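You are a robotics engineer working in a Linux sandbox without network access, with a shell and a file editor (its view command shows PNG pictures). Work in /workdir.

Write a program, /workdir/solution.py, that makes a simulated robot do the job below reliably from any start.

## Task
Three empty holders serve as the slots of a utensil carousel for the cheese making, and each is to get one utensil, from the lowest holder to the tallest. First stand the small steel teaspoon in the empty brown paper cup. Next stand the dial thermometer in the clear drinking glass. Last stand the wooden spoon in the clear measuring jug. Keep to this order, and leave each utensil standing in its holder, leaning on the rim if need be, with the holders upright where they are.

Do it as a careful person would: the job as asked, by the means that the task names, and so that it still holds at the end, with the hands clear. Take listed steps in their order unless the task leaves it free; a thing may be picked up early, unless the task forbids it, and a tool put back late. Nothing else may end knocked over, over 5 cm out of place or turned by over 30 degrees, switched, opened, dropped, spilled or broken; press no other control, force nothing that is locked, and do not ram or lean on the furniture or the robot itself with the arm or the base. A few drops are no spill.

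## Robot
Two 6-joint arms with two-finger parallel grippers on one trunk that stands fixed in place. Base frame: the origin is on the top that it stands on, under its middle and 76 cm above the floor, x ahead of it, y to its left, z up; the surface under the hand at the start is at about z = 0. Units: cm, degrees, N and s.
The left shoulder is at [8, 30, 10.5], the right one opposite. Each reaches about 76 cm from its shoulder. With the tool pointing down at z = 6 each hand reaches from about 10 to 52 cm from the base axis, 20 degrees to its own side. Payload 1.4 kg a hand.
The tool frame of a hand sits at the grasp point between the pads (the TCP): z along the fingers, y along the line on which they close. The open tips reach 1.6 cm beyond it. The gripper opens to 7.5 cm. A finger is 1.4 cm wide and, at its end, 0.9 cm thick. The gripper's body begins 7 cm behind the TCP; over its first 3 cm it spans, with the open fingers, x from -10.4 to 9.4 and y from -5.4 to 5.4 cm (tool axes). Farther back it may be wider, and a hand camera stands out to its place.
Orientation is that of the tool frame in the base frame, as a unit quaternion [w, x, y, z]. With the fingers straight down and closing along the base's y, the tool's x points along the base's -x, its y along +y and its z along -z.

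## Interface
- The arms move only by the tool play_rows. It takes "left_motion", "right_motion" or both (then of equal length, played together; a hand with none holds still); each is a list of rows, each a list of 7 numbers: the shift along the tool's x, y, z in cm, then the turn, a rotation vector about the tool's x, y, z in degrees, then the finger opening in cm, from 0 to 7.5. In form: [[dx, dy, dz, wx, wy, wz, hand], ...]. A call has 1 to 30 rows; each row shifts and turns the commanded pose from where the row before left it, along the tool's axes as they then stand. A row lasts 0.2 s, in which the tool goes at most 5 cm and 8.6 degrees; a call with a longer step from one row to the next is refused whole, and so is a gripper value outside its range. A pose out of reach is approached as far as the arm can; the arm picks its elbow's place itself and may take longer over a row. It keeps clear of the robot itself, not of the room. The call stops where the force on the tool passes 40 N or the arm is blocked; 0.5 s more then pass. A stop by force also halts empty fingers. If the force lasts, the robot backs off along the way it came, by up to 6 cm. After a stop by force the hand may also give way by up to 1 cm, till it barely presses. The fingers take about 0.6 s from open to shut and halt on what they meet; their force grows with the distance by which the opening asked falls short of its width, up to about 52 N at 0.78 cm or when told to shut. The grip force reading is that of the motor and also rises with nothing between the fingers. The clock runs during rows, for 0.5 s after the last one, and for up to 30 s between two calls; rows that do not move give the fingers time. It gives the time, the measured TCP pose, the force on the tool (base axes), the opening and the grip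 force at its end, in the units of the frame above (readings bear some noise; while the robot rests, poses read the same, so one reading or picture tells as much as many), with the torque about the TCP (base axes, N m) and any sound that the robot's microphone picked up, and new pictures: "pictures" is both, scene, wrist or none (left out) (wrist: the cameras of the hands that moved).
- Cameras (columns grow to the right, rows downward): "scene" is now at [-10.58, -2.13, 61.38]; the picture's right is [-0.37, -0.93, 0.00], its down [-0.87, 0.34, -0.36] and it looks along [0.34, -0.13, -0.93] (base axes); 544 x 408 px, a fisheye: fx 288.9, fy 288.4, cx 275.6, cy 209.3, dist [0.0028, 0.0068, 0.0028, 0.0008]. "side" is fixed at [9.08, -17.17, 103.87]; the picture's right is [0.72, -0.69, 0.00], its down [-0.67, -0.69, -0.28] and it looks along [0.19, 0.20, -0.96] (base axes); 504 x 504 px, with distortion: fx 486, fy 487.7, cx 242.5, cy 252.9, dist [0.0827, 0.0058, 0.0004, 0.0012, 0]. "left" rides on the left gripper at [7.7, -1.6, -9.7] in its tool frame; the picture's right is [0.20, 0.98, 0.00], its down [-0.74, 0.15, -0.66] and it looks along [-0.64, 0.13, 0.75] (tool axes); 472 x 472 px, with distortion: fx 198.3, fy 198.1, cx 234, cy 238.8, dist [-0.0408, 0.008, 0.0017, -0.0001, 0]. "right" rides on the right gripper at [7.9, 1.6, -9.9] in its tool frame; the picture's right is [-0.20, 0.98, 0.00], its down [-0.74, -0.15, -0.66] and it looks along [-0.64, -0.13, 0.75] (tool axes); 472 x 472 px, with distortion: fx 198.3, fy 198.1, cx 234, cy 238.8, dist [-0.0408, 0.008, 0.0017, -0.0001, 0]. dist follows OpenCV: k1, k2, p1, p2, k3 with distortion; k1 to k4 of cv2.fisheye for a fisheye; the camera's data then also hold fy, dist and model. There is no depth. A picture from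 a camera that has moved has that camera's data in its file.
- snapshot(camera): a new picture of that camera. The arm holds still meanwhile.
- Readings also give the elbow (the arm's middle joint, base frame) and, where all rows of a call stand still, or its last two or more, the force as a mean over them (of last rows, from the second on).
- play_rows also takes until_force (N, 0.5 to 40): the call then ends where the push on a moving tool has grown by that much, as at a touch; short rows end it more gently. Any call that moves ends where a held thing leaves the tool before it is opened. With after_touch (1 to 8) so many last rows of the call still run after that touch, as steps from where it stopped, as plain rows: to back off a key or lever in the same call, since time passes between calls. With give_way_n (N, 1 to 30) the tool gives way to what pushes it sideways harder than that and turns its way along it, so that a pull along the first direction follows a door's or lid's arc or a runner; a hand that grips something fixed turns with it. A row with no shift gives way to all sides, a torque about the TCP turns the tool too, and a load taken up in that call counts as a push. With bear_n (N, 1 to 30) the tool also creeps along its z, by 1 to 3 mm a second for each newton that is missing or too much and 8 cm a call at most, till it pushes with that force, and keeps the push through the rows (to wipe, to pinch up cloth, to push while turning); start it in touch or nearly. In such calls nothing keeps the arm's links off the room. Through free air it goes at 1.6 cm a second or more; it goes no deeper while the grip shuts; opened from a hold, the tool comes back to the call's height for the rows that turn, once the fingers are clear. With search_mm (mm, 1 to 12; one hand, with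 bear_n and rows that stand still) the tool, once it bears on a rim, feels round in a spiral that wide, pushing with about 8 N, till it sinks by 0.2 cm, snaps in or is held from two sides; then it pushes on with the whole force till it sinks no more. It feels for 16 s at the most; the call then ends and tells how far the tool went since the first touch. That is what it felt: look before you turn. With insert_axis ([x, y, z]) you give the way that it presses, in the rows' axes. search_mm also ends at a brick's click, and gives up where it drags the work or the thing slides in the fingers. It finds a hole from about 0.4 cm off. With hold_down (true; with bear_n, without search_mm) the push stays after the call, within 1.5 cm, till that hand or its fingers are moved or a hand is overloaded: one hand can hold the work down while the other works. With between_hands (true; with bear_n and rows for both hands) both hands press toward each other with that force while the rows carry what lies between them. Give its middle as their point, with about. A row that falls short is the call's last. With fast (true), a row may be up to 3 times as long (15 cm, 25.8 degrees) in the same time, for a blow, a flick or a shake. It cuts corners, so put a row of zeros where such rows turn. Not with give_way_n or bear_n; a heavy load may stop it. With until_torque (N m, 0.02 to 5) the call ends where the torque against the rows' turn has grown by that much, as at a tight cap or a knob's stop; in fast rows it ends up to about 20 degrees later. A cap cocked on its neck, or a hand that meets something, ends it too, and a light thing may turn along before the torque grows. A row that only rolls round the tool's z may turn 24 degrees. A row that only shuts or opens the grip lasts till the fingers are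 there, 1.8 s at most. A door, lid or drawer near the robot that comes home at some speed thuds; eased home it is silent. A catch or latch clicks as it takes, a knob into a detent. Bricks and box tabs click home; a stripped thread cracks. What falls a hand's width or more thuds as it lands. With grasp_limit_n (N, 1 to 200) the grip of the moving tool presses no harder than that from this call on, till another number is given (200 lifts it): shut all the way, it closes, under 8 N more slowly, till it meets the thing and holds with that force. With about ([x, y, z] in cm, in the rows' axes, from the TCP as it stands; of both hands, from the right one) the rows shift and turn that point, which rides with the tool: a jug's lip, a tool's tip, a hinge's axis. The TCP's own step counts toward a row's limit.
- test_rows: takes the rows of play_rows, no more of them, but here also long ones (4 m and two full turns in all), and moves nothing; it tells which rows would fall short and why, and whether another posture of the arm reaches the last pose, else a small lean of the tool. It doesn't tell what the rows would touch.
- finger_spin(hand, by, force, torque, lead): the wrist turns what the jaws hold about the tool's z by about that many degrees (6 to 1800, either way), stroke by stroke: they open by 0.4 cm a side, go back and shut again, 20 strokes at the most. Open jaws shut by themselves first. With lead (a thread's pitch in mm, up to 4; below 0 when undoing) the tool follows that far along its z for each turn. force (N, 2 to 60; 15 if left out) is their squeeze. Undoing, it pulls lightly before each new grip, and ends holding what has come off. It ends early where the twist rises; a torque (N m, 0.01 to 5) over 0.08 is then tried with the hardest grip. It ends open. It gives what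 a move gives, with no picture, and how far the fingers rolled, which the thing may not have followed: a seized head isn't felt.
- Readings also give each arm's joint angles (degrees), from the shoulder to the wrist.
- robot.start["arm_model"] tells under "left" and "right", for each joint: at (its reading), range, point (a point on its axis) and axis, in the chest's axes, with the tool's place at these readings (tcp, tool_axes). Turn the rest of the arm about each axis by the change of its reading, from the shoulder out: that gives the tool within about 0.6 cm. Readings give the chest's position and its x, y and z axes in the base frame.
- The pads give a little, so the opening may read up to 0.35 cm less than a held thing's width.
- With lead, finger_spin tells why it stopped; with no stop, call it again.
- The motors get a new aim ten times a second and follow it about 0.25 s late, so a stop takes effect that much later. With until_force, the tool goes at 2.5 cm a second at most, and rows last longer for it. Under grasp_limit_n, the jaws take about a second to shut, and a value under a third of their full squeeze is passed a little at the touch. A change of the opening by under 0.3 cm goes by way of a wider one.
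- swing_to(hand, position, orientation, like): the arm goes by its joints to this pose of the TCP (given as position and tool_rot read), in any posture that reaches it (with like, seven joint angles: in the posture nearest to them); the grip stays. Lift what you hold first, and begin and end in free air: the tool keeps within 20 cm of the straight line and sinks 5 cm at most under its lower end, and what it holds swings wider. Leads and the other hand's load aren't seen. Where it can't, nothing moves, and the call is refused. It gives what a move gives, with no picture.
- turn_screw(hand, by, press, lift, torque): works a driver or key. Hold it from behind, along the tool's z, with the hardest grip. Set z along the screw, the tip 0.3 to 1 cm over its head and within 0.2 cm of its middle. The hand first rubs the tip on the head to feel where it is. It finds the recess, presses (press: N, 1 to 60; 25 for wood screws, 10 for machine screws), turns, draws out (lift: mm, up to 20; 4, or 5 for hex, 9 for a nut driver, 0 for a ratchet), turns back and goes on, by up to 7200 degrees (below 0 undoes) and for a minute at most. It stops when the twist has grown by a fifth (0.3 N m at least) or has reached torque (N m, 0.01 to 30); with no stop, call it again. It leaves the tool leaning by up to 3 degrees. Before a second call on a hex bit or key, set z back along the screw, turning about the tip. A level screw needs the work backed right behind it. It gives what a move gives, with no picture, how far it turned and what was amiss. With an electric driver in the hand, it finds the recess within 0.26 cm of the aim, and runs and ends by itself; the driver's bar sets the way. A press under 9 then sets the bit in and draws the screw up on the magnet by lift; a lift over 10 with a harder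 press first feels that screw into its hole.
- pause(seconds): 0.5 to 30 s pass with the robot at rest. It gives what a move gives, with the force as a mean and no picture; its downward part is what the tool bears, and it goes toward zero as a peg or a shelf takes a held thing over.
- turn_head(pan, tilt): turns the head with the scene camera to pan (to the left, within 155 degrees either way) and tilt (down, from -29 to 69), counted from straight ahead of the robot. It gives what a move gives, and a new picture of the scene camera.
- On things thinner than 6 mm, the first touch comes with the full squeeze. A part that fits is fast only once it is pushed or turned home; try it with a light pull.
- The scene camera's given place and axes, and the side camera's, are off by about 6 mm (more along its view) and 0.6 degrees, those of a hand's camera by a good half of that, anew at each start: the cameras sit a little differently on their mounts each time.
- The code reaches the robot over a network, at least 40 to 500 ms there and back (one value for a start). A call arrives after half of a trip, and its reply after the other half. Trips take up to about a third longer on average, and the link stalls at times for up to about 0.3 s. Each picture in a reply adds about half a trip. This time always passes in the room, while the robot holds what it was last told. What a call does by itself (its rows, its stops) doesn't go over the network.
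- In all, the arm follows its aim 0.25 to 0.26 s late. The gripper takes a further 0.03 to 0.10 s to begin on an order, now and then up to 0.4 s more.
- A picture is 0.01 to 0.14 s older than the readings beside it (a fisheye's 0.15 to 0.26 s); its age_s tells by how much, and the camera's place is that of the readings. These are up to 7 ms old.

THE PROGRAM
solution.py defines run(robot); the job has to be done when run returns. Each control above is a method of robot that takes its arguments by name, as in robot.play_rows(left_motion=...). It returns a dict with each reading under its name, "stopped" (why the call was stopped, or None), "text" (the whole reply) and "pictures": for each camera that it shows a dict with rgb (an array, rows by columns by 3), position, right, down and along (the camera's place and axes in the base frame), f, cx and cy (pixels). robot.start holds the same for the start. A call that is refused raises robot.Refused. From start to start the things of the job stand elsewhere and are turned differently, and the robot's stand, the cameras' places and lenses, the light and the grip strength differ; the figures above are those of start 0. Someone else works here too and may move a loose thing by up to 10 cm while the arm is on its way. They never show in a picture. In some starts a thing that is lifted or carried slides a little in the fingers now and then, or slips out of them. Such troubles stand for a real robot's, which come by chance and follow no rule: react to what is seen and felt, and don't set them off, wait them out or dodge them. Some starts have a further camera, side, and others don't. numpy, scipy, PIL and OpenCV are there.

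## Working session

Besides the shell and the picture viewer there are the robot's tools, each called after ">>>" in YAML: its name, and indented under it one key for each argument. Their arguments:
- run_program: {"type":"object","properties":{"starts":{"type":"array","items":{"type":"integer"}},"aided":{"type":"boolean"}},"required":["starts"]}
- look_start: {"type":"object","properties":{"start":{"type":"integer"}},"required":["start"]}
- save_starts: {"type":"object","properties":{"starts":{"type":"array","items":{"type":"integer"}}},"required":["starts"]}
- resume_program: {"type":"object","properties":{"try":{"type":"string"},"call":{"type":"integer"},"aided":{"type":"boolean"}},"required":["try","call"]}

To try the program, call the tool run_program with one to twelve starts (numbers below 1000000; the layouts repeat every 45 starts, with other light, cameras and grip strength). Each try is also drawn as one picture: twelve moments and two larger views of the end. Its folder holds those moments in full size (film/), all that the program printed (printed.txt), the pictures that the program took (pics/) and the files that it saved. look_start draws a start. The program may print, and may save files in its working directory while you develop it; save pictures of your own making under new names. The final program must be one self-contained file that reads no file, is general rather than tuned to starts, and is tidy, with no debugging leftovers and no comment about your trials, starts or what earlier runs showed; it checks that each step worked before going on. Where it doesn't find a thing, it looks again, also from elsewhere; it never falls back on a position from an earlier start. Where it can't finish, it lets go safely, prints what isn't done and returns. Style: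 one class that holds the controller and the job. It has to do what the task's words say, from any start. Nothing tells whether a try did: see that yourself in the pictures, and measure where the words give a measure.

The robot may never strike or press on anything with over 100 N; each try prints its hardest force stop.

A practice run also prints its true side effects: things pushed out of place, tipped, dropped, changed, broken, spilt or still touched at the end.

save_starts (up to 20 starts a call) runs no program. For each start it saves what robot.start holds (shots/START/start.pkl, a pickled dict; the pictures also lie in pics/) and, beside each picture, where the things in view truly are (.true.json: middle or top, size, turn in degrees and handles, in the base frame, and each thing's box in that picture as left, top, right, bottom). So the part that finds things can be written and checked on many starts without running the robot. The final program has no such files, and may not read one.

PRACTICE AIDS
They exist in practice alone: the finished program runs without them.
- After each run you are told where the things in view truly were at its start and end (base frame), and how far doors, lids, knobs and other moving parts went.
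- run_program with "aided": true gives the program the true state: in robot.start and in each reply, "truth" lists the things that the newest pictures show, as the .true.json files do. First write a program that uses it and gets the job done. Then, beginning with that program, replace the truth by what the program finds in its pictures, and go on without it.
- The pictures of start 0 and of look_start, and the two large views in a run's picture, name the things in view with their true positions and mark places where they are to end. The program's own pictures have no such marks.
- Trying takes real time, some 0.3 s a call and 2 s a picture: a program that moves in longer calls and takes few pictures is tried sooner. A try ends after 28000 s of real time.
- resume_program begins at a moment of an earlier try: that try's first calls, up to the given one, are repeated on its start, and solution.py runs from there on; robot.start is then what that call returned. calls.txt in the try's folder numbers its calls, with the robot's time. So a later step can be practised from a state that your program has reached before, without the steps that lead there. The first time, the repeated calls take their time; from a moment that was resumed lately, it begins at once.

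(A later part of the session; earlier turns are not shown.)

```bash
cd /workdir/dev; cat p_job.py
```

```text
PARK = np.array([4.0, -42, 100, 18, 0, 0])  # joint angles of a folded arm
HEAD_TILT = 55
LIFTS = (17.0, 9.5, 4.0)  # heights over a grip at which the hand stops to look
CRUISE_FLOOR = 13.0
RIM_CLEARANCE = 7.0
SLIDE = 3.5  # how far a carried utensil may slide out unnoticed
RELEASE_OPENING = 4.5
ROLLS = (0, -20, 20, -45, 45, -70, 70, -100, 100)  # of a utensil about its own length as it goes in
REGRIP_COST = 3.0
SURE, LIKELY, AGREEMENT = 0.72, 0.58, 0.05  # scores of a match, and what each further view that agrees adds
STANDING = 1.0  # evidence from which a utensil counts as standing in its holder
ALARM = 0.45  # sign of a shift from which a thing counts as moved
ATTEMPTS = 30


class UtensilJob:
    """Finds the things, plans and moves both arms, and checks each step."""

    def __init__(self, robot):
        self.robot = robot
        self.now = robot.start
        self.random = np.random.default_rng(0)
        self.opening = {hand: 7.5 for hand in HANDS}
        self.stand = ball_points(*stand_balls())
        self.mount = np.zeros(6)
        self.pan = 0.0
        self.view = self.backdrop = None
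        self.where = {}  # holders and lying utensils: (x, y, yaw)
        self.standing = {}  # utensils in their holders: (working end, axes)
        self.clutter = np.full((1, 1, 1), 20.0)
        self.held = None  # (hand, utensil, grip)
        self.misses, self.blocked, self.regrips = [], [], 0
        self.alarm, self.calm = 0.0, ALARM

    # Readings

    def joints(self, hand):
        reading = np.array(self.now[hand + "_joint angles"])[[0, 1, 3, 4, 5, 6]]
        return (reading - [0, 0, 0, 0, 90, 0]) * SENSE[hand]

    def pose(self, hand):
        w, x, y, z = self.now[hand + "_tool_rot"]
        return np.array(self.now[hand + "_position"], float), Rotation.from_quat([x, y, z, w]).as_matrix()

    def gripper(self, hand):
        return hand_balls(hand, self.now[hand + "_grip_width"])

    def carried(self, hand):
        """The balls of a hand, and of what it holds, in the tool's frame; the utensil may slide out a little."""
        balls = self.gripper(hand)
        if self.held is None or self.held[0] != hand:
            return balls
        _, name, grip = self.held
        slid = held_balls(name, slipped(grip, np.array([-SLIDE, 0, 0, 0, 0])))
        return np.vstack([balls, held_balls(name, grip), slid[:6]])

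    def holds(self, hand, name):
        thinnest, thickest = UTENSILS[name]["held"]
        return thinnest < self.now[hand + "_grip_width"] < thickest

    # The room

    def surface(self, name):
        """Points on a thing where it was last seen."""
        if name in HOLDERS:
            return cone_points(self.where[name], HOLDERS[name])
        if name not in self.standing:
            return utensil_points(name, *lying(name, self.where[name]))
        end, axes = self.standing[name]
        return utensil_points(name, self.where[STEPS[name]] + end, axes)

    def things(self, leave_out=None):
        """Points on the robot's stand and on the things of the job."""
        names = [name for name in [*self.where, *self.standing] if name != leave_out]
        return np.vstack([self.stand] + [self.surface(name) for name in names])

    def obstacles(self, hand, leave_out=None):
        """A search tree over points on everything known that this hand has to keep clear of."""
        other = HANDS[1 - HANDS.index(hand)]
        arm = ball_points(*arm_balls(other, self.joints(other), self.carried(other)))
        return cKDTree(np.vstack([self.things(leave_out), arm]))

    def clutter_gaps(self, centres, radii):
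        """The gaps from balls to the things on the table that are not part of the job."""
        cells = np.moveaxis(centres - CLUTTER_CORNER, -1, 0)
        return map_coordinates(self.clutter, cells, order=1, mode="nearest") - radii

    # Choice of grips and poses

    def rate(self, hand, poses, carried, tree, wanted, grounded=0):
        """The cost of each candidate, given as a list of (positions, axes) that it has to pass."""
        solved = [inverse(hand, *pose) for pose in poses]
        spare = np.min([margin for _, margin in solved], 0)
        cost = np.where(spare > 2, (np.maximum(11 - spare, 0) / 5) ** 2, np.inf)
        crowding = np.zeros((2, len(cost)))
        wanted = np.r_[wanted, np.full(LINK_BALLS, 3.0)]
        for q, _ in solved:
            live = np.isfinite(cost)
            centres, radii = arm_balls(hand, q[live], carried)
            gaps = free_space(centres, radii, tree, grounded)
            cost[live] += np.where(gaps.min(-1) > 0.2, 0, np.inf)
            lacks = [(wanted - gaps).max(-1), (wanted - self.clutter_gaps(centres, radii))[:, :-SELF_LINKS].max(-1)]
            crowding[:, live] = np.maximum(crowding[:, live], lacks)
        return cost + crowding[0] ** 2 + 0.4 * crowding[1] ** 2

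    def rate_picks(self, hand, name, grip, places, tree, opening=None):
        position, tool = tool_pose(*lying(name, places), grip)
        carried = hand_balls(hand, UTENSILS[name]["opening"] if opening is None else opening)
        wanted = np.where(np.arange(len(carried)) < TIP_BALLS, 1.8, 3.0)
        poses = [(position, tool)] + [raised(hand, position, tool, lift) for lift in LIFTS[::-1]]
        return self.rate(hand, poses, carried, tree, wanted, TIP_BALLS + 6)

    def rate_leanings(self, name, azimuth):
        """The cost of a utensil coming to rest in the way of the others and of their holders."""
        end, axes = leaning(STEPS[name], azimuth)
        tops = self.where[STEPS[name]] + end - UTENSILS[name]["length"] * axes[..., 0]

        def crowding(points, wanted, dimensions):
            return np.maximum(wanted - cKDTree(points[:, :dimensions]).query(tops[:, :dimensions])[0], 0) ** 2

        cost = np.zeros(len(tops))
        for other in set(STEPS) - {name}:
            if other in self.standing:
                cost += crowding(self.surface(other), 7, 3) / 4
            elif tops[0, 2] > CRUISE_FLOOR:
                cost += crowding(self.where[STEPS[other]][None], 16, 2) / 10
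                cost += crowding(self.surface(other), 12, 2) / 25 if other in self.where else 0
        return cost

    def rate_sight(self, hand, name, end, axes, grip):
        """The cost of the head seeing a held utensil, the plane in which it pivots, or its holder badly."""
        eye, (position, tool) = self.view["position"], tool_pose(end, axes, grip)
        arm = arm_balls(hand, inverse(hand, position, tool)[0], hand_balls(hand, 1.5))
        shaft = end[:, None] - np.array([-1.5, 0, 1.5, 3, 5])[:, None] * axes[:, None, :, 0]
        wall = cone_points(self.where[STEPS[name]], HOLDERS[STEPS[name]], 6.0)
        edge_on = np.maximum(1 - np.abs((tool[..., 1] * unit(end - eye)).sum(-1)) / 0.6, 0)
        overhang = min(abs(grip[0][0] + UTENSILS[name]["balance"]) / 3, 1)
        return 6 * hidden_share(eye, shaft, *arm) + 2.5 * hidden_share(eye, wall, *arm) + (1 + 2 * overhang) * edge_on

    def best_insertion(self, hand, name, grip, tree):
        """The best way into a utensil's holder: its cost, the utensil's axes, and its working end above and inside."""
        utensil, holder, centre = UTENSILS[name], HOLDERS[STEPS[name]], self.where[STEPS[name]]
        azimuths = np.arange(0, 360, 12.0)
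        azimuth, lean, roll = np.reshape(np.meshgrid(azimuths, utensil["leans"], ROLLS, indexing="ij"), (3, -1))
        run = np.tan(np.radians(lean))[:, None]
        axes = utensil_frame(unit(run * heading(azimuth) - UP), roll)
        depth = holder["height"] - holder["floor"] - utensil["drop"]
        foothold = (depth * run - holder["rim"] + utensil["slack"]) * heading(azimuth)
        inside = centre + foothold + (holder["height"] - depth) * UP
        above = centre - foothold * RIM_CLEARANCE / depth + (holder["height"] + RIM_CLEARANCE) * UP
        poses = [tool_pose(end, axes, grip) for end in (inside, (inside + above) / 2, above)]
        carried = np.vstack([hand_balls(hand, 1.5), held_balls(name, grip)])
        wanted = np.where(np.arange(len(carried)) < len(hand_balls(hand, 0)), 3.0, 0.8)
        cost = self.rate(hand, poses, carried, tree, wanted) + (roll / 70) ** 2
        cost += np.repeat(self.rate_leanings(name, azimuths), len(cost) // len(azimuths))
        for tool in self.blocked:
            cost += 2.0 * ((poses[0][1] * tool).sum((1, 2)) > 2.8)
        live = np.isfinite(cost)
        cost[live] += self.rate_sight(hand, name, above[live], axes[live], grip)
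        seated = tool_pose((inside + utensil["seat"] * axes[..., 0])[live], axes[live], grip)
        spread = hand_balls(hand, RELEASE_OPENING)
        cost[live] += 0.5 * self.rate(hand, [seated, withdrawn(*seated)], spread, tree, np.full(len(spread), 2.5))
        best = np.argmin(cost)
        return cost[best], axes[best], above[best], inside[best]

    def room(self, name, end, axes):
        """The gap from a utensil, lying in each of these poses, to anything beside or over it."""
        balls = utensil_balls(name, 2.0)
        centres = end[:, None] + balls[:, :3] @ np.swapaxes(axes, 1, 2)
        gaps = [cKDTree(self.things(name)[:, :2]).query(centres[..., :2])[0]]
        gaps += [np.linalg.norm((centres - self.where[holder])[..., :2], axis=-1) - spec["rim"]
                 for holder, spec in HOLDERS.items()]
        gaps += [self.clutter_gaps(centres + height * UP, 0) for height in (0, 5)]
        return (np.array(gaps) - balls[:, 3]).min((0, 2))

    def tightness(self, name, places, least):
        """The cost of a utensil lying at places with little room or near the robot; under the least room is barred."""
        room = self.room(name, *lying(name, places))
        return np.where(room > least, 0.2 * np.maximum(5.5 - room, 0) + 0.3 * nearness(places), np.inf)

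    def free_places(self, name):
        """Places on the table with room for a utensil, and their tightness."""
        places = np.mgrid[12:45:4, -60:61:5, 0:360:30].reshape(3, -1).T.astype(float)
        cost = self.tightness(name, places, 1.5)
        return places[np.isfinite(cost)], cost[np.isfinite(cost)]

    def permitted(self, hand, position, tool, opening):
        """Whether the robot's own rule for keeping clear of itself lets a hand take a pose."""
        here, axes = self.pose(hand)
        row = [*(position - here) @ axes, *Rotation.from_matrix(axes.T @ tool).as_rotvec(degrees=True), opening]
        return "no clear posture" not in self.robot.test_rows(**{hand + "_motion": [row]})["text"]

    def rate_option(self, name, option, tree):
        """The cost of taking a utensil from where it lies, with regard to the ways that have missed it before."""
        hand, opening, approach, grip, _ = option
        here = self.where[name][None]
        cost = self.rate_picks(hand, name, approach, here, tree, opening)[0]
        position, tool = tool_pose(*lying(name, here), approach)
        if np.isfinite(cost):
            room = self.room(name, *held_pose(position, tool, grip))[0]
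            cost += (4 * min(room + 0.3, 0)) ** 2 if room > 0 or np.allclose(approach[1], grip[1]) else np.inf
        if np.isfinite(cost) and (self.misses or nearness(position)[0] > 0):
            cost += 0 if self.permitted(hand, position[0] - 0.5 * UP, tool[0], opening) else np.inf
        for missed in self.misses:
            same_turn = np.trace(approach[1].T @ missed.approach[1]) > 2.9
            cost += (hand == missed.hand) * (1 + 2 * same_turn) + 1.5 * (abs(grip[0][0] - missed.grip[0][0]) < 1.2)
        return cost

    def choose(self, name):
        """The cost and the way of taking a utensil, and a place to lay it at first if no grip suits its holder."""
        trees = {hand: self.obstacles(hand, name) for hand in HANDS}
        options = grip_options(name)
        pick = np.array([self.rate_option(name, option, trees[option.hand]) for option in options])
        setting = np.array([cost + self.best_insertion(hand, name, grip, trees[hand])[0]
                            for hand, *_, grip, cost in options])
        if not np.isfinite(setting).any():
            raise RuntimeError(f"no hand can bring the {name} into the {STEPS[name]}")
        setting -= setting.min()
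        cost, choice = (pick + setting).min(), (options[np.argmin(pick + setting)], None)
        if pick.min() > 2 * REGRIP_COST:
            further = grip_options(name, tight=True)
            options += further
            pick = np.r_[pick, [self.rate_option(name, option, trees[option.hand]) for option in further]]
            setting = np.r_[setting, np.full(len(further), np.inf)]
        detour = REGRIP_COST * (1 + self.regrips)
        if cost > pick.min() + detour:
            places, tightness = self.free_places(name)
            pick += [0.4 * option.cost for option in options]
            useful = np.flatnonzero((setting < 1.5) | (pick < pick.min() + 1.5))
            there = np.array([self.rate_picks(hand, name, grip, places, trees[hand])
                              for hand, *_, grip, _ in (options[k] for k in useful)])
            first, second = pick[useful, None] + there, there + setting[useful, None]
            total = first.min(0) + second.min(0) + tightness + detour
            total += 0.01 * np.linalg.norm((places - self.where[name])[:, :2], axis=1)
            best = np.argmin(total)
            if total[best] < cost:
                cost, choice = total[best], (options[useful[np.argmin(first[:, best])]], places[best])
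        self.note("choose", cost=cost, pick=pick.min(), setting=setting.min(), direct=(pick + setting).min())
        return cost, *choice

    def best_push(self, name, limit):
        """The hand, its pose and its travel for pushing a utensil out of a tight spot, if that costs under a limit."""
        here, trees = self.where[name], {hand: self.obstacles(hand, name) for hand in HANDS}
        pushes = list(product(np.linspace(2.0, UTENSILS[name]["length"] - 2.5, 6), (-8, -4.5, 4.5, 8)))
        places = np.array([pushed(name, here, *push) for push in pushes])
        later = np.min([cost + self.rate_picks(hand, name, grip, places, trees[hand])
                        for hand, *_, grip, cost in grip_options(name)], 0).clip(max=4 * REGRIP_COST)
        later += 2 * self.tightness(name, places, min(self.room(name, *lying(name, here[None]))[0], 0.8) - 0.3)
        later += REGRIP_COST * (1 + self.regrips)
        ways = []
        for ((distance, shift), outlook), hand in product(zip(pushes, later), HANDS):
            if outlook < limit:
                (position, axes), travel = push_poses(name, distance, shift), shift + np.sign(shift) * (PUSH_GAP - 1)
                cost = np.maximum(*(self.rate_picks(hand, name, (spot, axes), here[None], trees[hand], 0.0)
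                                    for spot in (position, position + [0, travel, 0])))
                cost += outlook + 0.5 * self.random.random(len(cost))
                ways += [(cost[k], hand, (position[k], axes[k]), travel) for k in np.flatnonzero(cost < limit)]
< truncated lines 260-433 >
...pshot(camera="side")["pictures"]["side"])

    def find(self, view, name):
        """The score and the place of the best match for a holder, or for a utensil lying on the table."""
        view = self.past_load(view)
        score, place = refine(view, name, self.where[name]) if name in self.where else (0, None)
        if score < SURE + 0.1:
            if name in HOLDERS:
                score, place = locate_holder(view, name)
            else:
                others = [other for other in self.where if other != name] + list(self.standing)
                view = without(view, map(self.surface, others))
                score, place = locate_utensil(view, name, self.where["drinking glass"])
        self.note("find", name=name, score=score, place=place)
        confirmed = name in self.where and np.linalg.norm((place - self.where[name])[:2]) < 1.5
        return score + 0.15 * confirmed, place

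    def seek(self, name):
        """Note where a thing is, looking from elsewhere if it neither shows clearly nor stands in a holder."""
        matches = [self.find(self.view, name)]
        if matches[0][0] < SURE and name not in self.standing:
            for view in self.other_views():
                matches.append(self.find(view, name))
                if matches[-1][0] > SURE:
                    break
            else:
                matches = [(score + AGREEMENT * (sum(alike(place, other) for _, other in matches) - 1), place)
                           for score, place in matches]
            self.turn_head(self.pan)
            self.view = self.clear_view()
        score, best = max(matches, key=lambda match: match[0])
        if score > (SURE if name in self.standing else LIKELY):
            self.where[name] = next(place for _, place in matches if alike(place, best))
            self.standing.pop(name, None)
        elif name in HOLDERS:
            raise RuntimeError(f"the {name} is nowhere to be seen")
        else:
            self.where.pop(name, None)

    def clear_view(self):
        for hand in HANDS:
            self.park(hand)
        return self.look()

    def check_standing(self, name, old_centre):
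        """Note whether, and how, a utensil that has left the hand shows in its holder, which was empty before."""
        centre, rim = self.where[STEPS[name]], HOLDERS[STEPS[name]]["height"] * UP
        shift = project(self.view, centre + rim) - project(self.view, old_centre + rim)
        pose, evidence = seen_leaning(changes(self.backdrop, self.view, shift), name, centre, self.random)
        self.note("standing", name=name, evidence=evidence, end=centre + pose[0], axis=pose[1][:, 0])
        self.standing.pop(name, None)
        if evidence > STANDING:
            self.standing[name] = pose

    def survey(self, taken=None):
        """Park the arms and find the holders, the utensils, and what else is in the way; taken has left the table."""
        old = dict(self.where)
        self.view = self.clear_view()
        for name in HOLDERS:
            self.seek(name)
        if taken and not self.held:
            self.check_standing(taken, old[STEPS[taken]])
        for name in reversed(UTENSILS):
            if not (self.held and name == taken):
                self.seek(name)
        if all(np.linalg.norm((self.where.get(name, np.inf) - place)[:2]) < 1.5 for name, place in old.items()):
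            self.calm = self.alarm + 0.1 if self.alarm > self.calm else self.calm
        self.alarm = 0.0
        known = [self.surface(name) for name in [*self.where, *self.standing]]
        handles = possible_handles(self.view, self.where["measuring jug"])
        self.clutter = clutter_distances(self.past_load(self.view), known, handles)
        unloaded = self.past_load(self.view, list(product((-5, 2), [0], [0], (-40, 0, 40), [0])))
        self.backdrop = filled(unloaded, self.backdrop) if self.held else self.view

    def disturbed(self, view, names):
        """Whether one of these things seems to have been moved since the last survey."""
        view = self.past_load(view)
        for hand in HANDS:
            centres, radii = arm_balls(hand, self.joints(hand), np.zeros((0, 4)))
            view = cut_down(view, clear_of(view, centres, radii + 1.4))
        views = cut_down(self.view, view["shown"]), cut_down(view, self.view["shown"])
        shifts = [shift_of(*views, name, self.where[name]) for name in names]
        self.note("shifts", names=names, shifts=shifts)
        self.alarm = max(shifts)
        return self.alarm > self.calm

    def line_up(self, hand, name, place, grip):
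        """A lying utensil's place as the hand's camera has it, shifted only across its length; None if it is gone."""
        yaws = place[2] + np.arange(-10, 10.1)
        score, seen = match_utensil(self.wrist_view(hand), name, around(place, 3.0), yaws, 0.15, 0.0)
        reach = UTENSILS[name]["length"] / 2 + grip[0][0]
        spot, across = place + reach * heading(place[2]), heading(seen[2] + 90)
        spot += across * ((seen - spot) @ across)
        self.note("line_up", score=score, seen=seen, place=place)
        return np.r_[(spot - reach * heading(seen[2]))[:2], seen[2]] if score > 0.3 else None

    # Steps

    def come_down(self, hand, name, place, grip):
        """Approach a place on the table in legs, looking before each; gives the place to touch down at, or None."""
        empty = self.held is None
        for lift in LIFTS:
            pose = raised(hand, *tool_pose(*lying(name, place), grip), lift)
            if not (self.travel(hand, inverse(hand, *pose)[0]) if lift == LIFTS[0] else self.slide(hand, *pose)):
                return None
            view = self.look(hand, "both")
            if self.disturbed(view, [*HOLDERS, name] if empty else [*HOLDERS]):
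                return None
            if empty:
                self.backdrop = filled(self.backdrop, view)
            if empty and lift != LIFTS[0]:
                place = self.line_up(hand, name, place, grip)
                if place is None:
                    del self.where[name]
                    return None
        return place

    def reach_down(self, hand, name, grip):
        """Set the fingertips on the table at a lying utensil; gives the pose aimed at, or None if that failed."""
        place = self.come_down(hand, name, self.where[name], grip)
        if place is not None:
            pose = tool_pose(*lying(name, place), grip)
            self.slide(hand, *raised(hand, *pose, LIFTS[-1]))
            if self.touch_down(hand, *pose) and not self.disturbed(self.look(hand), [name]):
                return pose

    def push(self, name, hand, grip, travel):
        """Push a lying utensil sideways with the shut fingertips."""
        self.regrips += 1
        self.opening[hand] = 0.0
        if self.reach_down(hand, name, grip) is not None:
            self.play(hand, [[*(0.15 * UP @ self.pose(hand)[1]), 0, 0, 0, 0.0]])
            (position, tool), way = self.pose(hand), heading(self.where[name][2] - 90)
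            self.slide(hand, position + travel * way, tool, 0.5, until_force=20)
            self.slide(hand, self.pose(hand)[0] - np.sign(travel) * way + UP, tool, 1.0)
            del self.where[name]
        self.rise(hand)

    def pick_up(self, name, option):
        """Take a lying utensil and lift it; tells whether the fingers got hold of it."""
        hand, opening, approach, grip, _ = option
        self.opening[hand] = opening
        pose, taken = self.reach_down(hand, name, approach), False
        if pose is not None:
            self.play(hand, [[*(-0.4 * UP @ pose[1]), 0, 0, 0, opening]])
            shut = any(self.set_fingers(hand, 0.0, grasp_limit_n=UTENSILS[name]["squeeze"]) for _ in range(3))
            taken = shut and self.holds(hand, name)
            self.note("gripped", name=name, hand=hand, target=pose[0])
            if taken:
                self.backdrop = without(self.backdrop, [self.surface(name)])
                del self.where[name]
                self.held, self.misses = (hand, name, grip), []
                self.slide(hand, *raised(hand, *pose, LIFTS[-1]), 1.5)
            else:
                self.set_fingers(hand, opening)
        if not taken and self.alarm <= self.calm:
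            self.misses.append(option)
        self.rise(hand)
        return taken

    def fetch(self, name):
        """Take a utensil up, or push it to where that is easier; tells whether it has left its place in a hand."""
        if name not in self.where:
            raise RuntimeError(f"the {name} is nowhere to be seen")
        cost, option, place = self.choose(name)
        way = self.best_push(name, cost) if cost > 2.5 * REGRIP_COST else None
        if way is not None:
            self.push(name, *way)
            return False
        if not np.isfinite(cost):
            raise RuntimeError(f"no hand can get at the {name}")
        taken = self.pick_up(name, option)
        if self.held and place is not None:
            self.regrips += 1
            self.lay_down(place)
        elif self.held:
            self.set_in()
        return taken

    def easy_place(self, hand, name, grip):
        """One of the easiest places to lay a held utensil at, and the grip once the table has turned it back."""
        (places, tightness), tree = self.free_places(name), self.obstacles(hand)
        pivots = np.arange(-75, 76, 15)
        grips = [slipped(grip, np.array([0, 0, 0, pivot, 0])) for pivot in pivots]
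        cost = np.array([self.rate_picks(hand, name, turned, places, tree) for turned in grips])
        cost += (pivots[:, None] / 15) ** 2 + tightness + self.random.random(len(places))
        if not np.isfinite(cost).any():
            raise RuntimeError(f"there is no place to lay the {name} down")
        way, spot = np.unravel_index(np.argmin(cost), cost.shape)
        return places[spot], grips[way]

    def lay_down(self, place=None):
        """Lay the held utensil at a place on the table, or else at an easy one."""
        hand, name, grip = self.held
        if place is None:
            place, grip = self.easy_place(hand, name, grip)
        if self.come_down(hand, name, place, grip) is not None:
            self.touch_down(hand, *tool_pose(*lying(name, place), grip))
            if self.held:
                self.release()
        self.rise(hand)

    def aim(self):
        """Bring the held utensil over its holder, allowing for how the head sees it hang.

        Gives its axes and its working end above and inside the holder, or None if that has to be begun anew.
        """
        hand, name, grip = self.held
        way = None
        for _ in range(6):
            if way is None:
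                cost, *way = self.best_insertion(hand, name, grip, self.obstacles(hand))
                self.note("insertion", cost=cost, way=way)
                if not np.isfinite(cost):
                    break
                if not self.travel(hand, inverse(hand, *tool_pose(way[1], way[0], grip))[0]):
                    return None
            view = self.look(hand)
            if not self.held:
                return None
            slip = seen_slip(changes(self.backdrop, view), name, *self.pose(hand), grip, self.random)
            self.note("slip", slip=slip, evidence=0.0)
            self.held = hand, name, slipped(grip, slip)
            if self.disturbed(view, [*HOLDERS]):
                self.held = hand, name, grip
                return None
            grip = self.held[2]
            position, tool = tool_pose(way[1], way[0], grip)
            miss = np.linalg.norm(held_pose(*self.pose(hand), grip)[0] - way[1])
            if abs(slip[3]) > 8 or miss > 3.5 or inverse(hand, *tool_pose(way[2], way[0], grip))[1] < 1:
                way = None
            elif not self.slide(hand, position, tool, 1.0):
                self.blocked.append(tool)
                return None
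            elif miss < 1.3:
                return way
        self.lay_down()

    def set_in(self):
        """Stand the held utensil in its holder, unless something turns out to be amiss."""
        way = self.aim()
        if way is None:
            return
        (hand, name, grip), (axes, above, inside) = self.held, way
        position, tool = tool_pose(inside, axes, grip)
        if self.slide(hand, position - 2.5 * axes[:, 0], tool, 1.2):
            self.slide(hand, position + UTENSILS[name]["seat"] * axes[:, 0], tool, 0.5, until_force=7)
            self.note("inside", name=name, hand=hand, target=position, end=inside, axes=axes)
            if not self.disturbed(self.look(hand), [STEPS[name]]):
                self.held = None
        if self.held:
            self.blocked.append(tool)
            self.slide(hand, *tool_pose(above, axes, grip))
            return
        self.set_fingers(hand, 1.8)
        self.set_fingers(hand, RELEASE_OPENING)
        self.slide(hand, *withdrawn(*self.pose(hand)))
        self.standing[name] = leaning(STEPS[name], np.degrees(np.arctan2(axes[1, 0], axes[0, 0])))

    def begin(self):
        """Clear the view, learn how the head's camera sits, and turn it to the middle of the holders."""
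        for hand in HANDS:
            self.rise(hand)
            self.park(hand)
        self.turn_head(0)
        self.look()
        self.mount = mount_error(self.now["pictures"]["scene"])
        self.survey()
        self.pan = 0.8 * np.degrees(np.arctan2(self.where["drinking glass"][1], 55))
        self.turn_head(self.pan)

    def work(self):
        """Go through the steps in their order; each try at one ends with a survey that tells how things stand."""
        self.begin()
        self.survey()
        for _ in range(ATTEMPTS):
            name = next((name for name in STEPS if name not in self.standing), None)
            if name is None:
                return
            taken = self.held is not None
            if taken:
                self.set_in()
            else:
                taken = self.fetch(name)
            self.survey(name if taken else None)
            if name in self.standing:
                self.blocked, self.regrips, self.calm = [], 0, ALARM
        raise RuntimeError("too many attempts have failed")

    def let_go(self):
        """Lay down what is held, and take the hands away."""
        for _ in range(3):
            if self.held:
                self.calm = np.inf
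                self.lay_down()
        for hand in HANDS:
            self.rise(hand)
            self.park(hand)

    def note(self, tag, **values):
        pass

    def run(self):
        for stage in (self.work, self.let_go):
            try:
                stage()
            except (RuntimeError, self.robot.Refused) as reason:
                print(f"Stopped: {reason}.")
        for name, holder in STEPS.items():
            if name not in self.standing:
                print(f"Not done: the {name} does not stand in the {holder}.")


def run(robot):
    UtensilJob(robot).run()
```

```bash
cd /workdir/dev; sed -n 255,440p p_job.py
```

```text
                (position, axes), travel = push_poses(name, distance, shift), shift + np.sign(shift) * (PUSH_GAP - 1)
                cost = np.maximum(*(self.rate_picks(hand, name, (spot, axes), here[None], trees[hand], 0.0)
                                    for spot in (position, position + [0, travel, 0])))
                cost += outlook + 0.5 * self.random.random(len(cost))
                ways += [(cost[k], hand, (position[k], axes[k]), travel) for k in np.flatnonzero(cost < limit)]
        for _, hand, pose, travel in sorted(ways, key=lambda way: way[0])[:300]:
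            if all(self.permitted(hand, *tool_pose(*lying(name, here), (spot, pose[1])), 0.0)
                   for spot in (pose[0] + [0, 0, 0.5], pose[0] + [0, travel, 0.5])):
                self.note("push", cost=_, hand=hand, pose=pose, travel=travel)
                return hand, pose, travel

    # Paths

    def route(self, hand, goal, climb):
        """A joint path to a goal whose free space grows by climb for each cm from either end; None if there is none."""
        carried, tree = self.carried(hand), self.obstacles(hand)
        ends = np.array([self.joints(hand), goal])

        def room(q):
            centres, radii = arm_balls(hand, q, carried)
            outer = np.arange(len(radii)) < len(radii) - SELF_LINKS
            loose = np.where(outer, [self.clutter_gaps(centres, radii), centres[..., 2] - radii - CRUISE_FLOOR], 9)
            return centres, np.concatenate([[free_space(centres, radii, tree)], loose if climb > 0 else loose[:0]])

        def line(a, b):
            return np.linspace(a, b, int(np.abs(b - a).max() / 2) + 2)

        def clear(a, b):
            q = line(a, b)
            centres, gaps = room(q)
            gone = np.linalg.norm(centres[:, None] - end_centres, axis=-1)
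            needed = np.minimum((np.minimum(end_gaps, 3)[:, None] - 0.3 + climb * gone).min(2), 4.0)
            wrist = forward(hand, q)[0][3] - FOOT[hand]
            return (gaps >= needed).all() and ((wrist * heading(q[:, 0])).sum(1) > NEAREST_WRIST).all()

        end_centres, end_gaps = room(ends)
        if clear(*ends):
            return line(*ends)
        low = np.maximum(ends.min(0) - [25, 45, 35, 45, 35, 45], LIMITS[:, 0] + 3)
        high = np.minimum(ends.max(0) + [25, 25, 35, 35, 35, 45], LIMITS[:, 1] - 3)
        branches = [[[ends[0]]], [[ends[1]]]]
        for attempt in range(1500):
            mine, theirs = branches[attempt % 2], branches[1 - attempt % 2]
            aim = self.random.uniform(low, high)
            near = min(mine, key=lambda path: np.linalg.norm(path[-1] - aim))
            step = near[-1] + (aim - near[-1]) * min(1, self.random.uniform(8, 50) / np.linalg.norm(aim - near[-1]))
            if clear(near[-1], step):
                mine.append(near + [step])
                meet = min(theirs, key=lambda path: np.linalg.norm(path[-1] - step))
                if clear(step, meet[-1]):
                    path = (mine[-1] + meet[::-1])[::-1 if attempt % 2 else 1]
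                    break
        else:
            return None
        path = np.vstack([line(a, b)[:-1] for a, b in zip(path, path[1:])] + [ends[1:]])
        for _ in range(60):
            i, j = np.sort(self.random.integers(len(path), size=2))
            if j - i > 3 and clear(path[i], path[j]):
                path = np.vstack([path[:i], line(path[i], path[j]), path[j + 1:]])
        return path

    # Motion

    def rows_along(self, hand, positions, tools, stride):
        """Rows that lead from the present pose through closely spaced poses, easing in and out."""
        here, axes = self.pose(hand)
        positions, tools = np.vstack([here, positions]), Rotation.from_matrix(np.vstack([axes[None], tools]))
        steps = np.maximum(np.linalg.norm(np.diff(positions, axis=0), axis=1),
                           np.degrees((tools[:-1].inv() * tools[1:]).magnitude()) / 1.72)
        along = np.r_[0, np.cumsum(steps + 1e-6)]
        count = int(np.ceil(along[-1] / stride)) + 1
        pace = np.minimum(np.minimum(np.arange(count), np.arange(count)[::-1]) + 1, 2)
        marks = np.minimum(np.r_[0, np.cumsum(pace)] / pace.sum() * along[-1], along[-1])
        positions = np.stack([np.interp(marks, along, column) for column in positions.T], 1)
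        tools = Slerp(along, tools)(marks)
        shifts = tools[:-1].inv().apply(np.diff(positions, axis=0))
        turns = (tools[:-1].inv() * tools[1:]).as_rotvec(degrees=True)
        return np.c_[shifts, turns, np.full(count, self.opening[hand])]

    def play(self, hand, rows, **options):
        """Play rows; tells whether they ran to their end."""
        for first in range(0, len(rows), 30):
            motion = {hand + "_motion": np.asarray(rows[first:first + 30]).tolist()}
            self.now = self.robot.play_rows(**motion, **options)
            if self.held and not self.holds(*self.held[:2]):
                self.release(**options)
                return False
            if self.now["stopped"]:
                return False
        return True

    def slide(self, hand, position, tool, stride=2.0, **options):
        """Move the tool in a straight line; tells whether it got there."""
        ran = self.play(hand, self.rows_along(hand, position[None], tool[None], stride), **options)
        return ran and np.linalg.norm(self.pose(hand)[0] - position) < 1.5

    def travel(self, hand, goal):
        """Move the arm to a posture along a planned path."""
        for climb in (0.2, 0.05, 0.0):
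            path = self.route(hand, goal, climb)
            if path is not None:
                centres, _, tools = forward(hand, path[1:])
                return self.play(hand, self.rows_along(hand, centres[-1], tools, 3.0 if self.held else 4.0))
        raise RuntimeError(f"the {hand} arm has no clear way")

    def set_fingers(self, hand, opening, **options):
        self.opening[hand] = opening
        return self.play(hand, [[0, 0, 0, 0, 0, 0, opening]], **options)

    def release(self, **options):
        (hand, name, _), self.held = self.held, None
        self.set_fingers(hand, UTENSILS[name]["opening"], **options)

    def rise(self, hand):
        """Lift a hand straight up, above the holders."""
        position, tool = self.pose(hand)
        return position[2] > LIFTS[0] or self.slide(hand, *raised(hand, position, tool, LIFTS[0] + 1.5 - position[2]))

    def park(self, hand, swing=0):
        """Fold an arm up and out of the head's view."""
        goal = (PARK + [swing, 0, 0, 0, 0, 0]) * [-SENSE[hand][0], 1, 1, 1, 1, 1]
        for _ in range(3):
            if np.abs(self.joints(hand) - goal).max() < 8 or self.travel(hand, goal):
                return
        raise RuntimeError(f"the {hand} arm is held up")

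    def touch_down(self, hand, position, tool):
        """Lower the fingertips until they meet the table; tells whether that happened at the expected height."""
        if not self.slide(hand, position + 1.0 * UP, tool, 1.5):
            return False
        for force in (7, 12):
            self.slide(hand, position - 1.5 * UP, tool, 0.3, until_force=force)
            if self.pose(hand)[0][2] < position[2] + 1.1:
                return True
        return False

    # Looking

    def view_of(self, picture):
        """A picture studied with the robot itself cut out of it."""
        balls = [stand_balls()] + [arm_balls(hand, self.joints(hand), self.gripper(hand)) for hand in HANDS]
        return study(picture, *(np.concatenate(part) for part in zip(*balls)))

    def look(self, hand="left", pictures="scene"):
        """Take new pictures with the robot at rest; gives the head's view."""
        self.set_fingers(hand, self.opening[hand], pictures=pictures)
        return self.view_of(remounted(self.now["pictures"]["scene"], self.mount))

    def past_load(self, view, slips=((0, 0, 0, 0, 0),)):
        """A view without the utensil that is being held, whichever of these slips it has made."""
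        if self.held is None:
            return view
        hand, name, grip = self.held
        poses = [held_pose(*self.pose(hand), slipped(grip, slip)) for slip in np.array(slips, float)]
        return without(view, [np.vstack([utensil_points(name, *pose) for pose in poses])])

    def wrist_view(self, hand):
        """The hand's last picture, at about the scale at which the head sees the table."""
        picture = self.now["pictures"][hand]
        position, tool = self.pose(hand)
        balls = self.gripper(hand)[:-len(CAMERA)]
        picture = shrunk(picture, min(1.0, 5.5 * picture["position"][2] / picture["f"]))
        return study(picture, position + balls[:, :3] @ tool.T, balls[:, 3])

    def turn_head(self, pan):
        self.now = self.robot.turn_head(pan=float(pan), tilt=HEAD_TILT)

    def other_views(self):
        """Views from elsewhere, for things that the head's usual view doesn't show."""
        for pan in (30, -20):
            self.turn_head(self.pan + pan)
            yield self.look()
        self.turn_head(self.pan)
        for swing in (30, -25):
            for hand in HANDS:
                self.park(hand, swing)
            yield self.look()
        if "side" in self.robot.start["pictures"]:
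            yield self.view_of(self.robot.snapshot(camera="side")["pictures"]["side"])

    def find(self, view, name):
        """The score and the place of the best match for a holder, or for a utensil lying on the table."""
        view = self.past_load(view)
        score, place = refine(view, name, self.where[name]) if name in self.where else (0, None)
        if score < SURE + 0.1:
            if name in HOLDERS:
```

```bash
cd /workdir/dev; ls ../runs | tail -30; cat q14.py | head -40; python an.py 173 130 175 2>&1 | cut -c1-220 | head -80
```

```text
037_start155
037_start156
037_start157
037_start158
037_start159
037_start160
037_start161
037_start162
037_start163
037_start164
037_start165
037_start166
038_start0
039_start157
039_start160
039_start161
039_start205
040_start0
040_start16
040_start3
041_start167
041_start168
041_start169
041_start170
041_start171
041_start172
041_start173
041_start174
041_start175
041_start176
from an import *
L=load_log(sys.argv[1]); lo,hi=map(float,sys.argv[2:4])
for i,e in enumerate(L):
    n=e['now']
    if lo<=n['clock']<=hi and e['tag'] in('slide','fingers','gripped','release','inside'):
        h=min(HANDS,key=lambda h:n[h+'_position'][2])
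        print(i,'%.0f'%n['clock'],e['tag'],h[0],n[h+'_position'],joints(n,h).round(),n[h+'_contact_force'],n[h+'_grip_width'],e.get('miss'),(n['stopped'] or '')[:60],[(k,n[k]) for k in n if 'reach' in k])
    if lo<=n['clock']<=hi and e['tag']=='look': print('   ',i,e['caller'],{k[:4]:(t['centre'],t.get('yaw')) for k,t in TT(e).items() if k in STEPS or k in HOLDERS})
 s0.3/1
90 131 come_d sh0.07,0.01,0.03,0.22 lu 0.96 a-0.2 l0.3 y0 s0.2/1 s0.3/0 T!2.1/0
96 138 reach_ sh0.30 GRIP l teas w0.65 d[-0.1  0.7  0.5] s0.8/1 s0.1/1 i0.3
108 155 clear_ pap 1.12(0.1) dri 1.30(0.1) mea 0.98(0.2) STAND -0.0 az-33/85.0 z[-0.4, 1.9] woo 0.92(0.0) dia 0.86(0.4) tea 0.36
116 160 other_ tea 0.40
118 165 other_ tea 0.45
120 172 other_ tea 0.38
```

```bash
cd /workdir/dev; python an.py 173 2>&1 | cut -c1-260 | head -60; python q14.py 173 135 156 | cut -c1-330; ls ../runs/041_start173 ../runs/041_start173/*| head -40
```

```text
 s0.1/0 s0.2/0
2 13 begin
3 14 clear_ pap 0.96(0.1) dri 1.18(0.1) mea 0.98(0.1) woo 0.93(0.1) dia 0.87(0.5) tea 0.99(0.2)
10 26 clear_ pap 0.94(0.0) dri 1.31(0.1) mea 0.98(0.2) woo 0.93(0.0) dia 0.86(0.4) tea 0.93(0.2) | c0.3 (0.2 0.0 0.3)
18 37 come_d sh0.13,0.02,0.01,0.20 s0.2/1
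21 41 come_d sh0.61,0.03,0.03,0.00 s0.2/0
24 51 clear_ pap 1.10(0.1) dri 1.31(0.1) mea 0.98(0.2) woo 0.92(0.1) dia 0.86(0.4) tea 0.92(0.2) | c3.6 (0.3 0.0 4.7)
32 62 come_d sh0.05,0.03,0.01,-0.03 s0.3/0
35 66 come_d sh0.07,0.01,0.02,0.07 lu 1.11 a0.4 l0.7 y-3 s0.2/1
39 70 come_d sh0.14,0.01,0.03,0.13 lu 0.98 a0.3 l-0.2 y1 s0.2/1 s0.2/0 T!2.1/0
45 76 reach_ sh0.36 GRIP l teas w0.69 d[-0.2  0.5  0.5] s0.7/1 s0.1/0
55 93 come_d w0.69 tiperr [ 1.4 -1.2  1.6] sh0.07,0.00,0.01 s0.2/1
60 96 come_d w0.69 tiperr [ 1.4 -1.2  1.4] sh0.11,0.01,0.03 s0.1/0
65 99 come_d w0.69 tiperr [ 1.3 -1.1  1.5] sh0.05,0.06,0.04 s0.2/0 T!2.0/0 s0.3/1
74 114 clear_ pap 1.11(0.1) dri 1.32(0.1) mea 0.99(0.2) STAND -0.0 az-43/-178.0 z[-0.1, 1.5] woo 0.93(0.1) dia 0.85(0.4) tea 0.93(0.2) | c0.2 (0.1 0.0 0.2)
83 124 come_d sh0.10,0.07,0.02,0.02 s0.3/0
86 128 come_d sh0.12,0.01,0.02,0.15 lu 0.91 a-0.2 l-1.0 y-2 s0.3/1
90 131 come_d sh0.07,0.01,0.03,0.22 lu 0.96 a-0.2 l0.3 y0 s0.2/1 s0.3/0 T!2.1/0
96 138 reach_ sh0.30 GRIP l teas w0.65 d[-0.1  0.7  0.5] s0.8/1 s0.1/1 i0.3
108 155 clear_ pap 1.12(0.1) dri 1.30(0.1) mea 0.98(0.2) STAND -0.0 az-33/85.0 z[-0.4, 1.9] woo 0.92(0.0) dia 0.86(0.4) tea 0.36
116 160 other_ tea 0.40
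118 165 other_ tea 0.45
120 172 other_ tea 0.38
122 180 other_ tea 0.40 tea 0.52
125 190 clear_
94 135 slide l [21.25, -5.02, 3.0] [-57.  36.  81.  68.   8. -57.] [0.0, 0.4, 0.9] 3.41 [ 0.1 -0.   0.3]  []
95 137 slide l [21.15, -4.98, 2.26] [-57.  37.  82.  67.   9. -57.] [-1.4, 1.5, 0.0] 3.41 [0.  0.  2.1] stopped in row 6 (left hand): the force on the tool changed  []
    96 reach_down {'teas': ([18.8, -5.8, 0.7], -178.0), 'pape': ([17.2, -19.4, 4.0], -179.0), 'dial': ([48.4, 7.4, 0.6], 7.0), 'drin': ([51.9, -7.9, 5.6], -103.0), 'wood': ([24.3, 12.4, 0.8], 121.0), 'meas': ([47.2, 22.2, 7.3], 91.0)}
98 142 fingers l [21.0, -4.34, 2.15] [-57.  37.  82.  68.   8. -56.] [-1.0, 4.6, 4.5] 0.65 None  []
99 142 gripped l [21.0, -4.34, 2.15] [-57.  37.  82.  68.   8. -56.] [-1.0, 4.6, 4.5] 0.65 None  []
101 143 slide l [21.49, -5.47, 5.1] [-58.  36.  77.  72.   8. -57.] [0.3, 0.1, -1.3] 0.65 [ 0.4 -0.5 -0.6]  []
103 145 slide l [21.53, -5.42, 18.58] [-57.  18.  72.  75.   9. -57.] [4.1, -4.1, 2.2] 0.64 [0.  0.  0.1]  []
105 149 release l [18.14, -14.66, 23.67] [-66.  24.  56.  64.  20. -17.] [2.0, -3.6, 3.8] 0.0 None stopped in row 14 (left hand): the held thing left the tool; []
106 150 fingers l [18.14, -14.67, 23.63] [-66.  24.  56.  64.  20. -17.] [-1.0, -0.7, 0.7] 3.4 None  []
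    108 clear_view {'teas': ([-2.7, -26.1, 0.7], 85.0), 'pape': ([17.2, -19.4, 4.0], -179.0), 'dial': ([48.4, 7.4, 0.6], 7.0), 'drin': ([51.9, -7.9, 5.6], -103.0), 'wood': ([24.3, 12.4, 0.8], 121.0), 'meas': ([47.2, 22.2, 7.3], 91.0)}
../runs/041_start173/calls.txt
../runs/041_start173/film.png
../runs/041_start173/log.pkl
../runs/041_start173/printed.txt
../runs/041_start173/solution.py

../runs/041_start173:
calls.txt
film
film.png
log.pkl
pics
printed.txt
solution.py

../runs/041_start173/film:
00_0s.png
01_13s.png
02_36s.png
03_51s.png
04_70s.png
05_90s.png
06_107s.png
07_124s.png
08_145s.png
09_160s.png
10_172s.png
11_190s.png

../runs/041_start173/pics:
000_left.json
000_left.png
000_right.json
000_right.png
000_scene.json
000_scene.png
000_side.json
000_side.png
007_scene.json
007_scene.png
```

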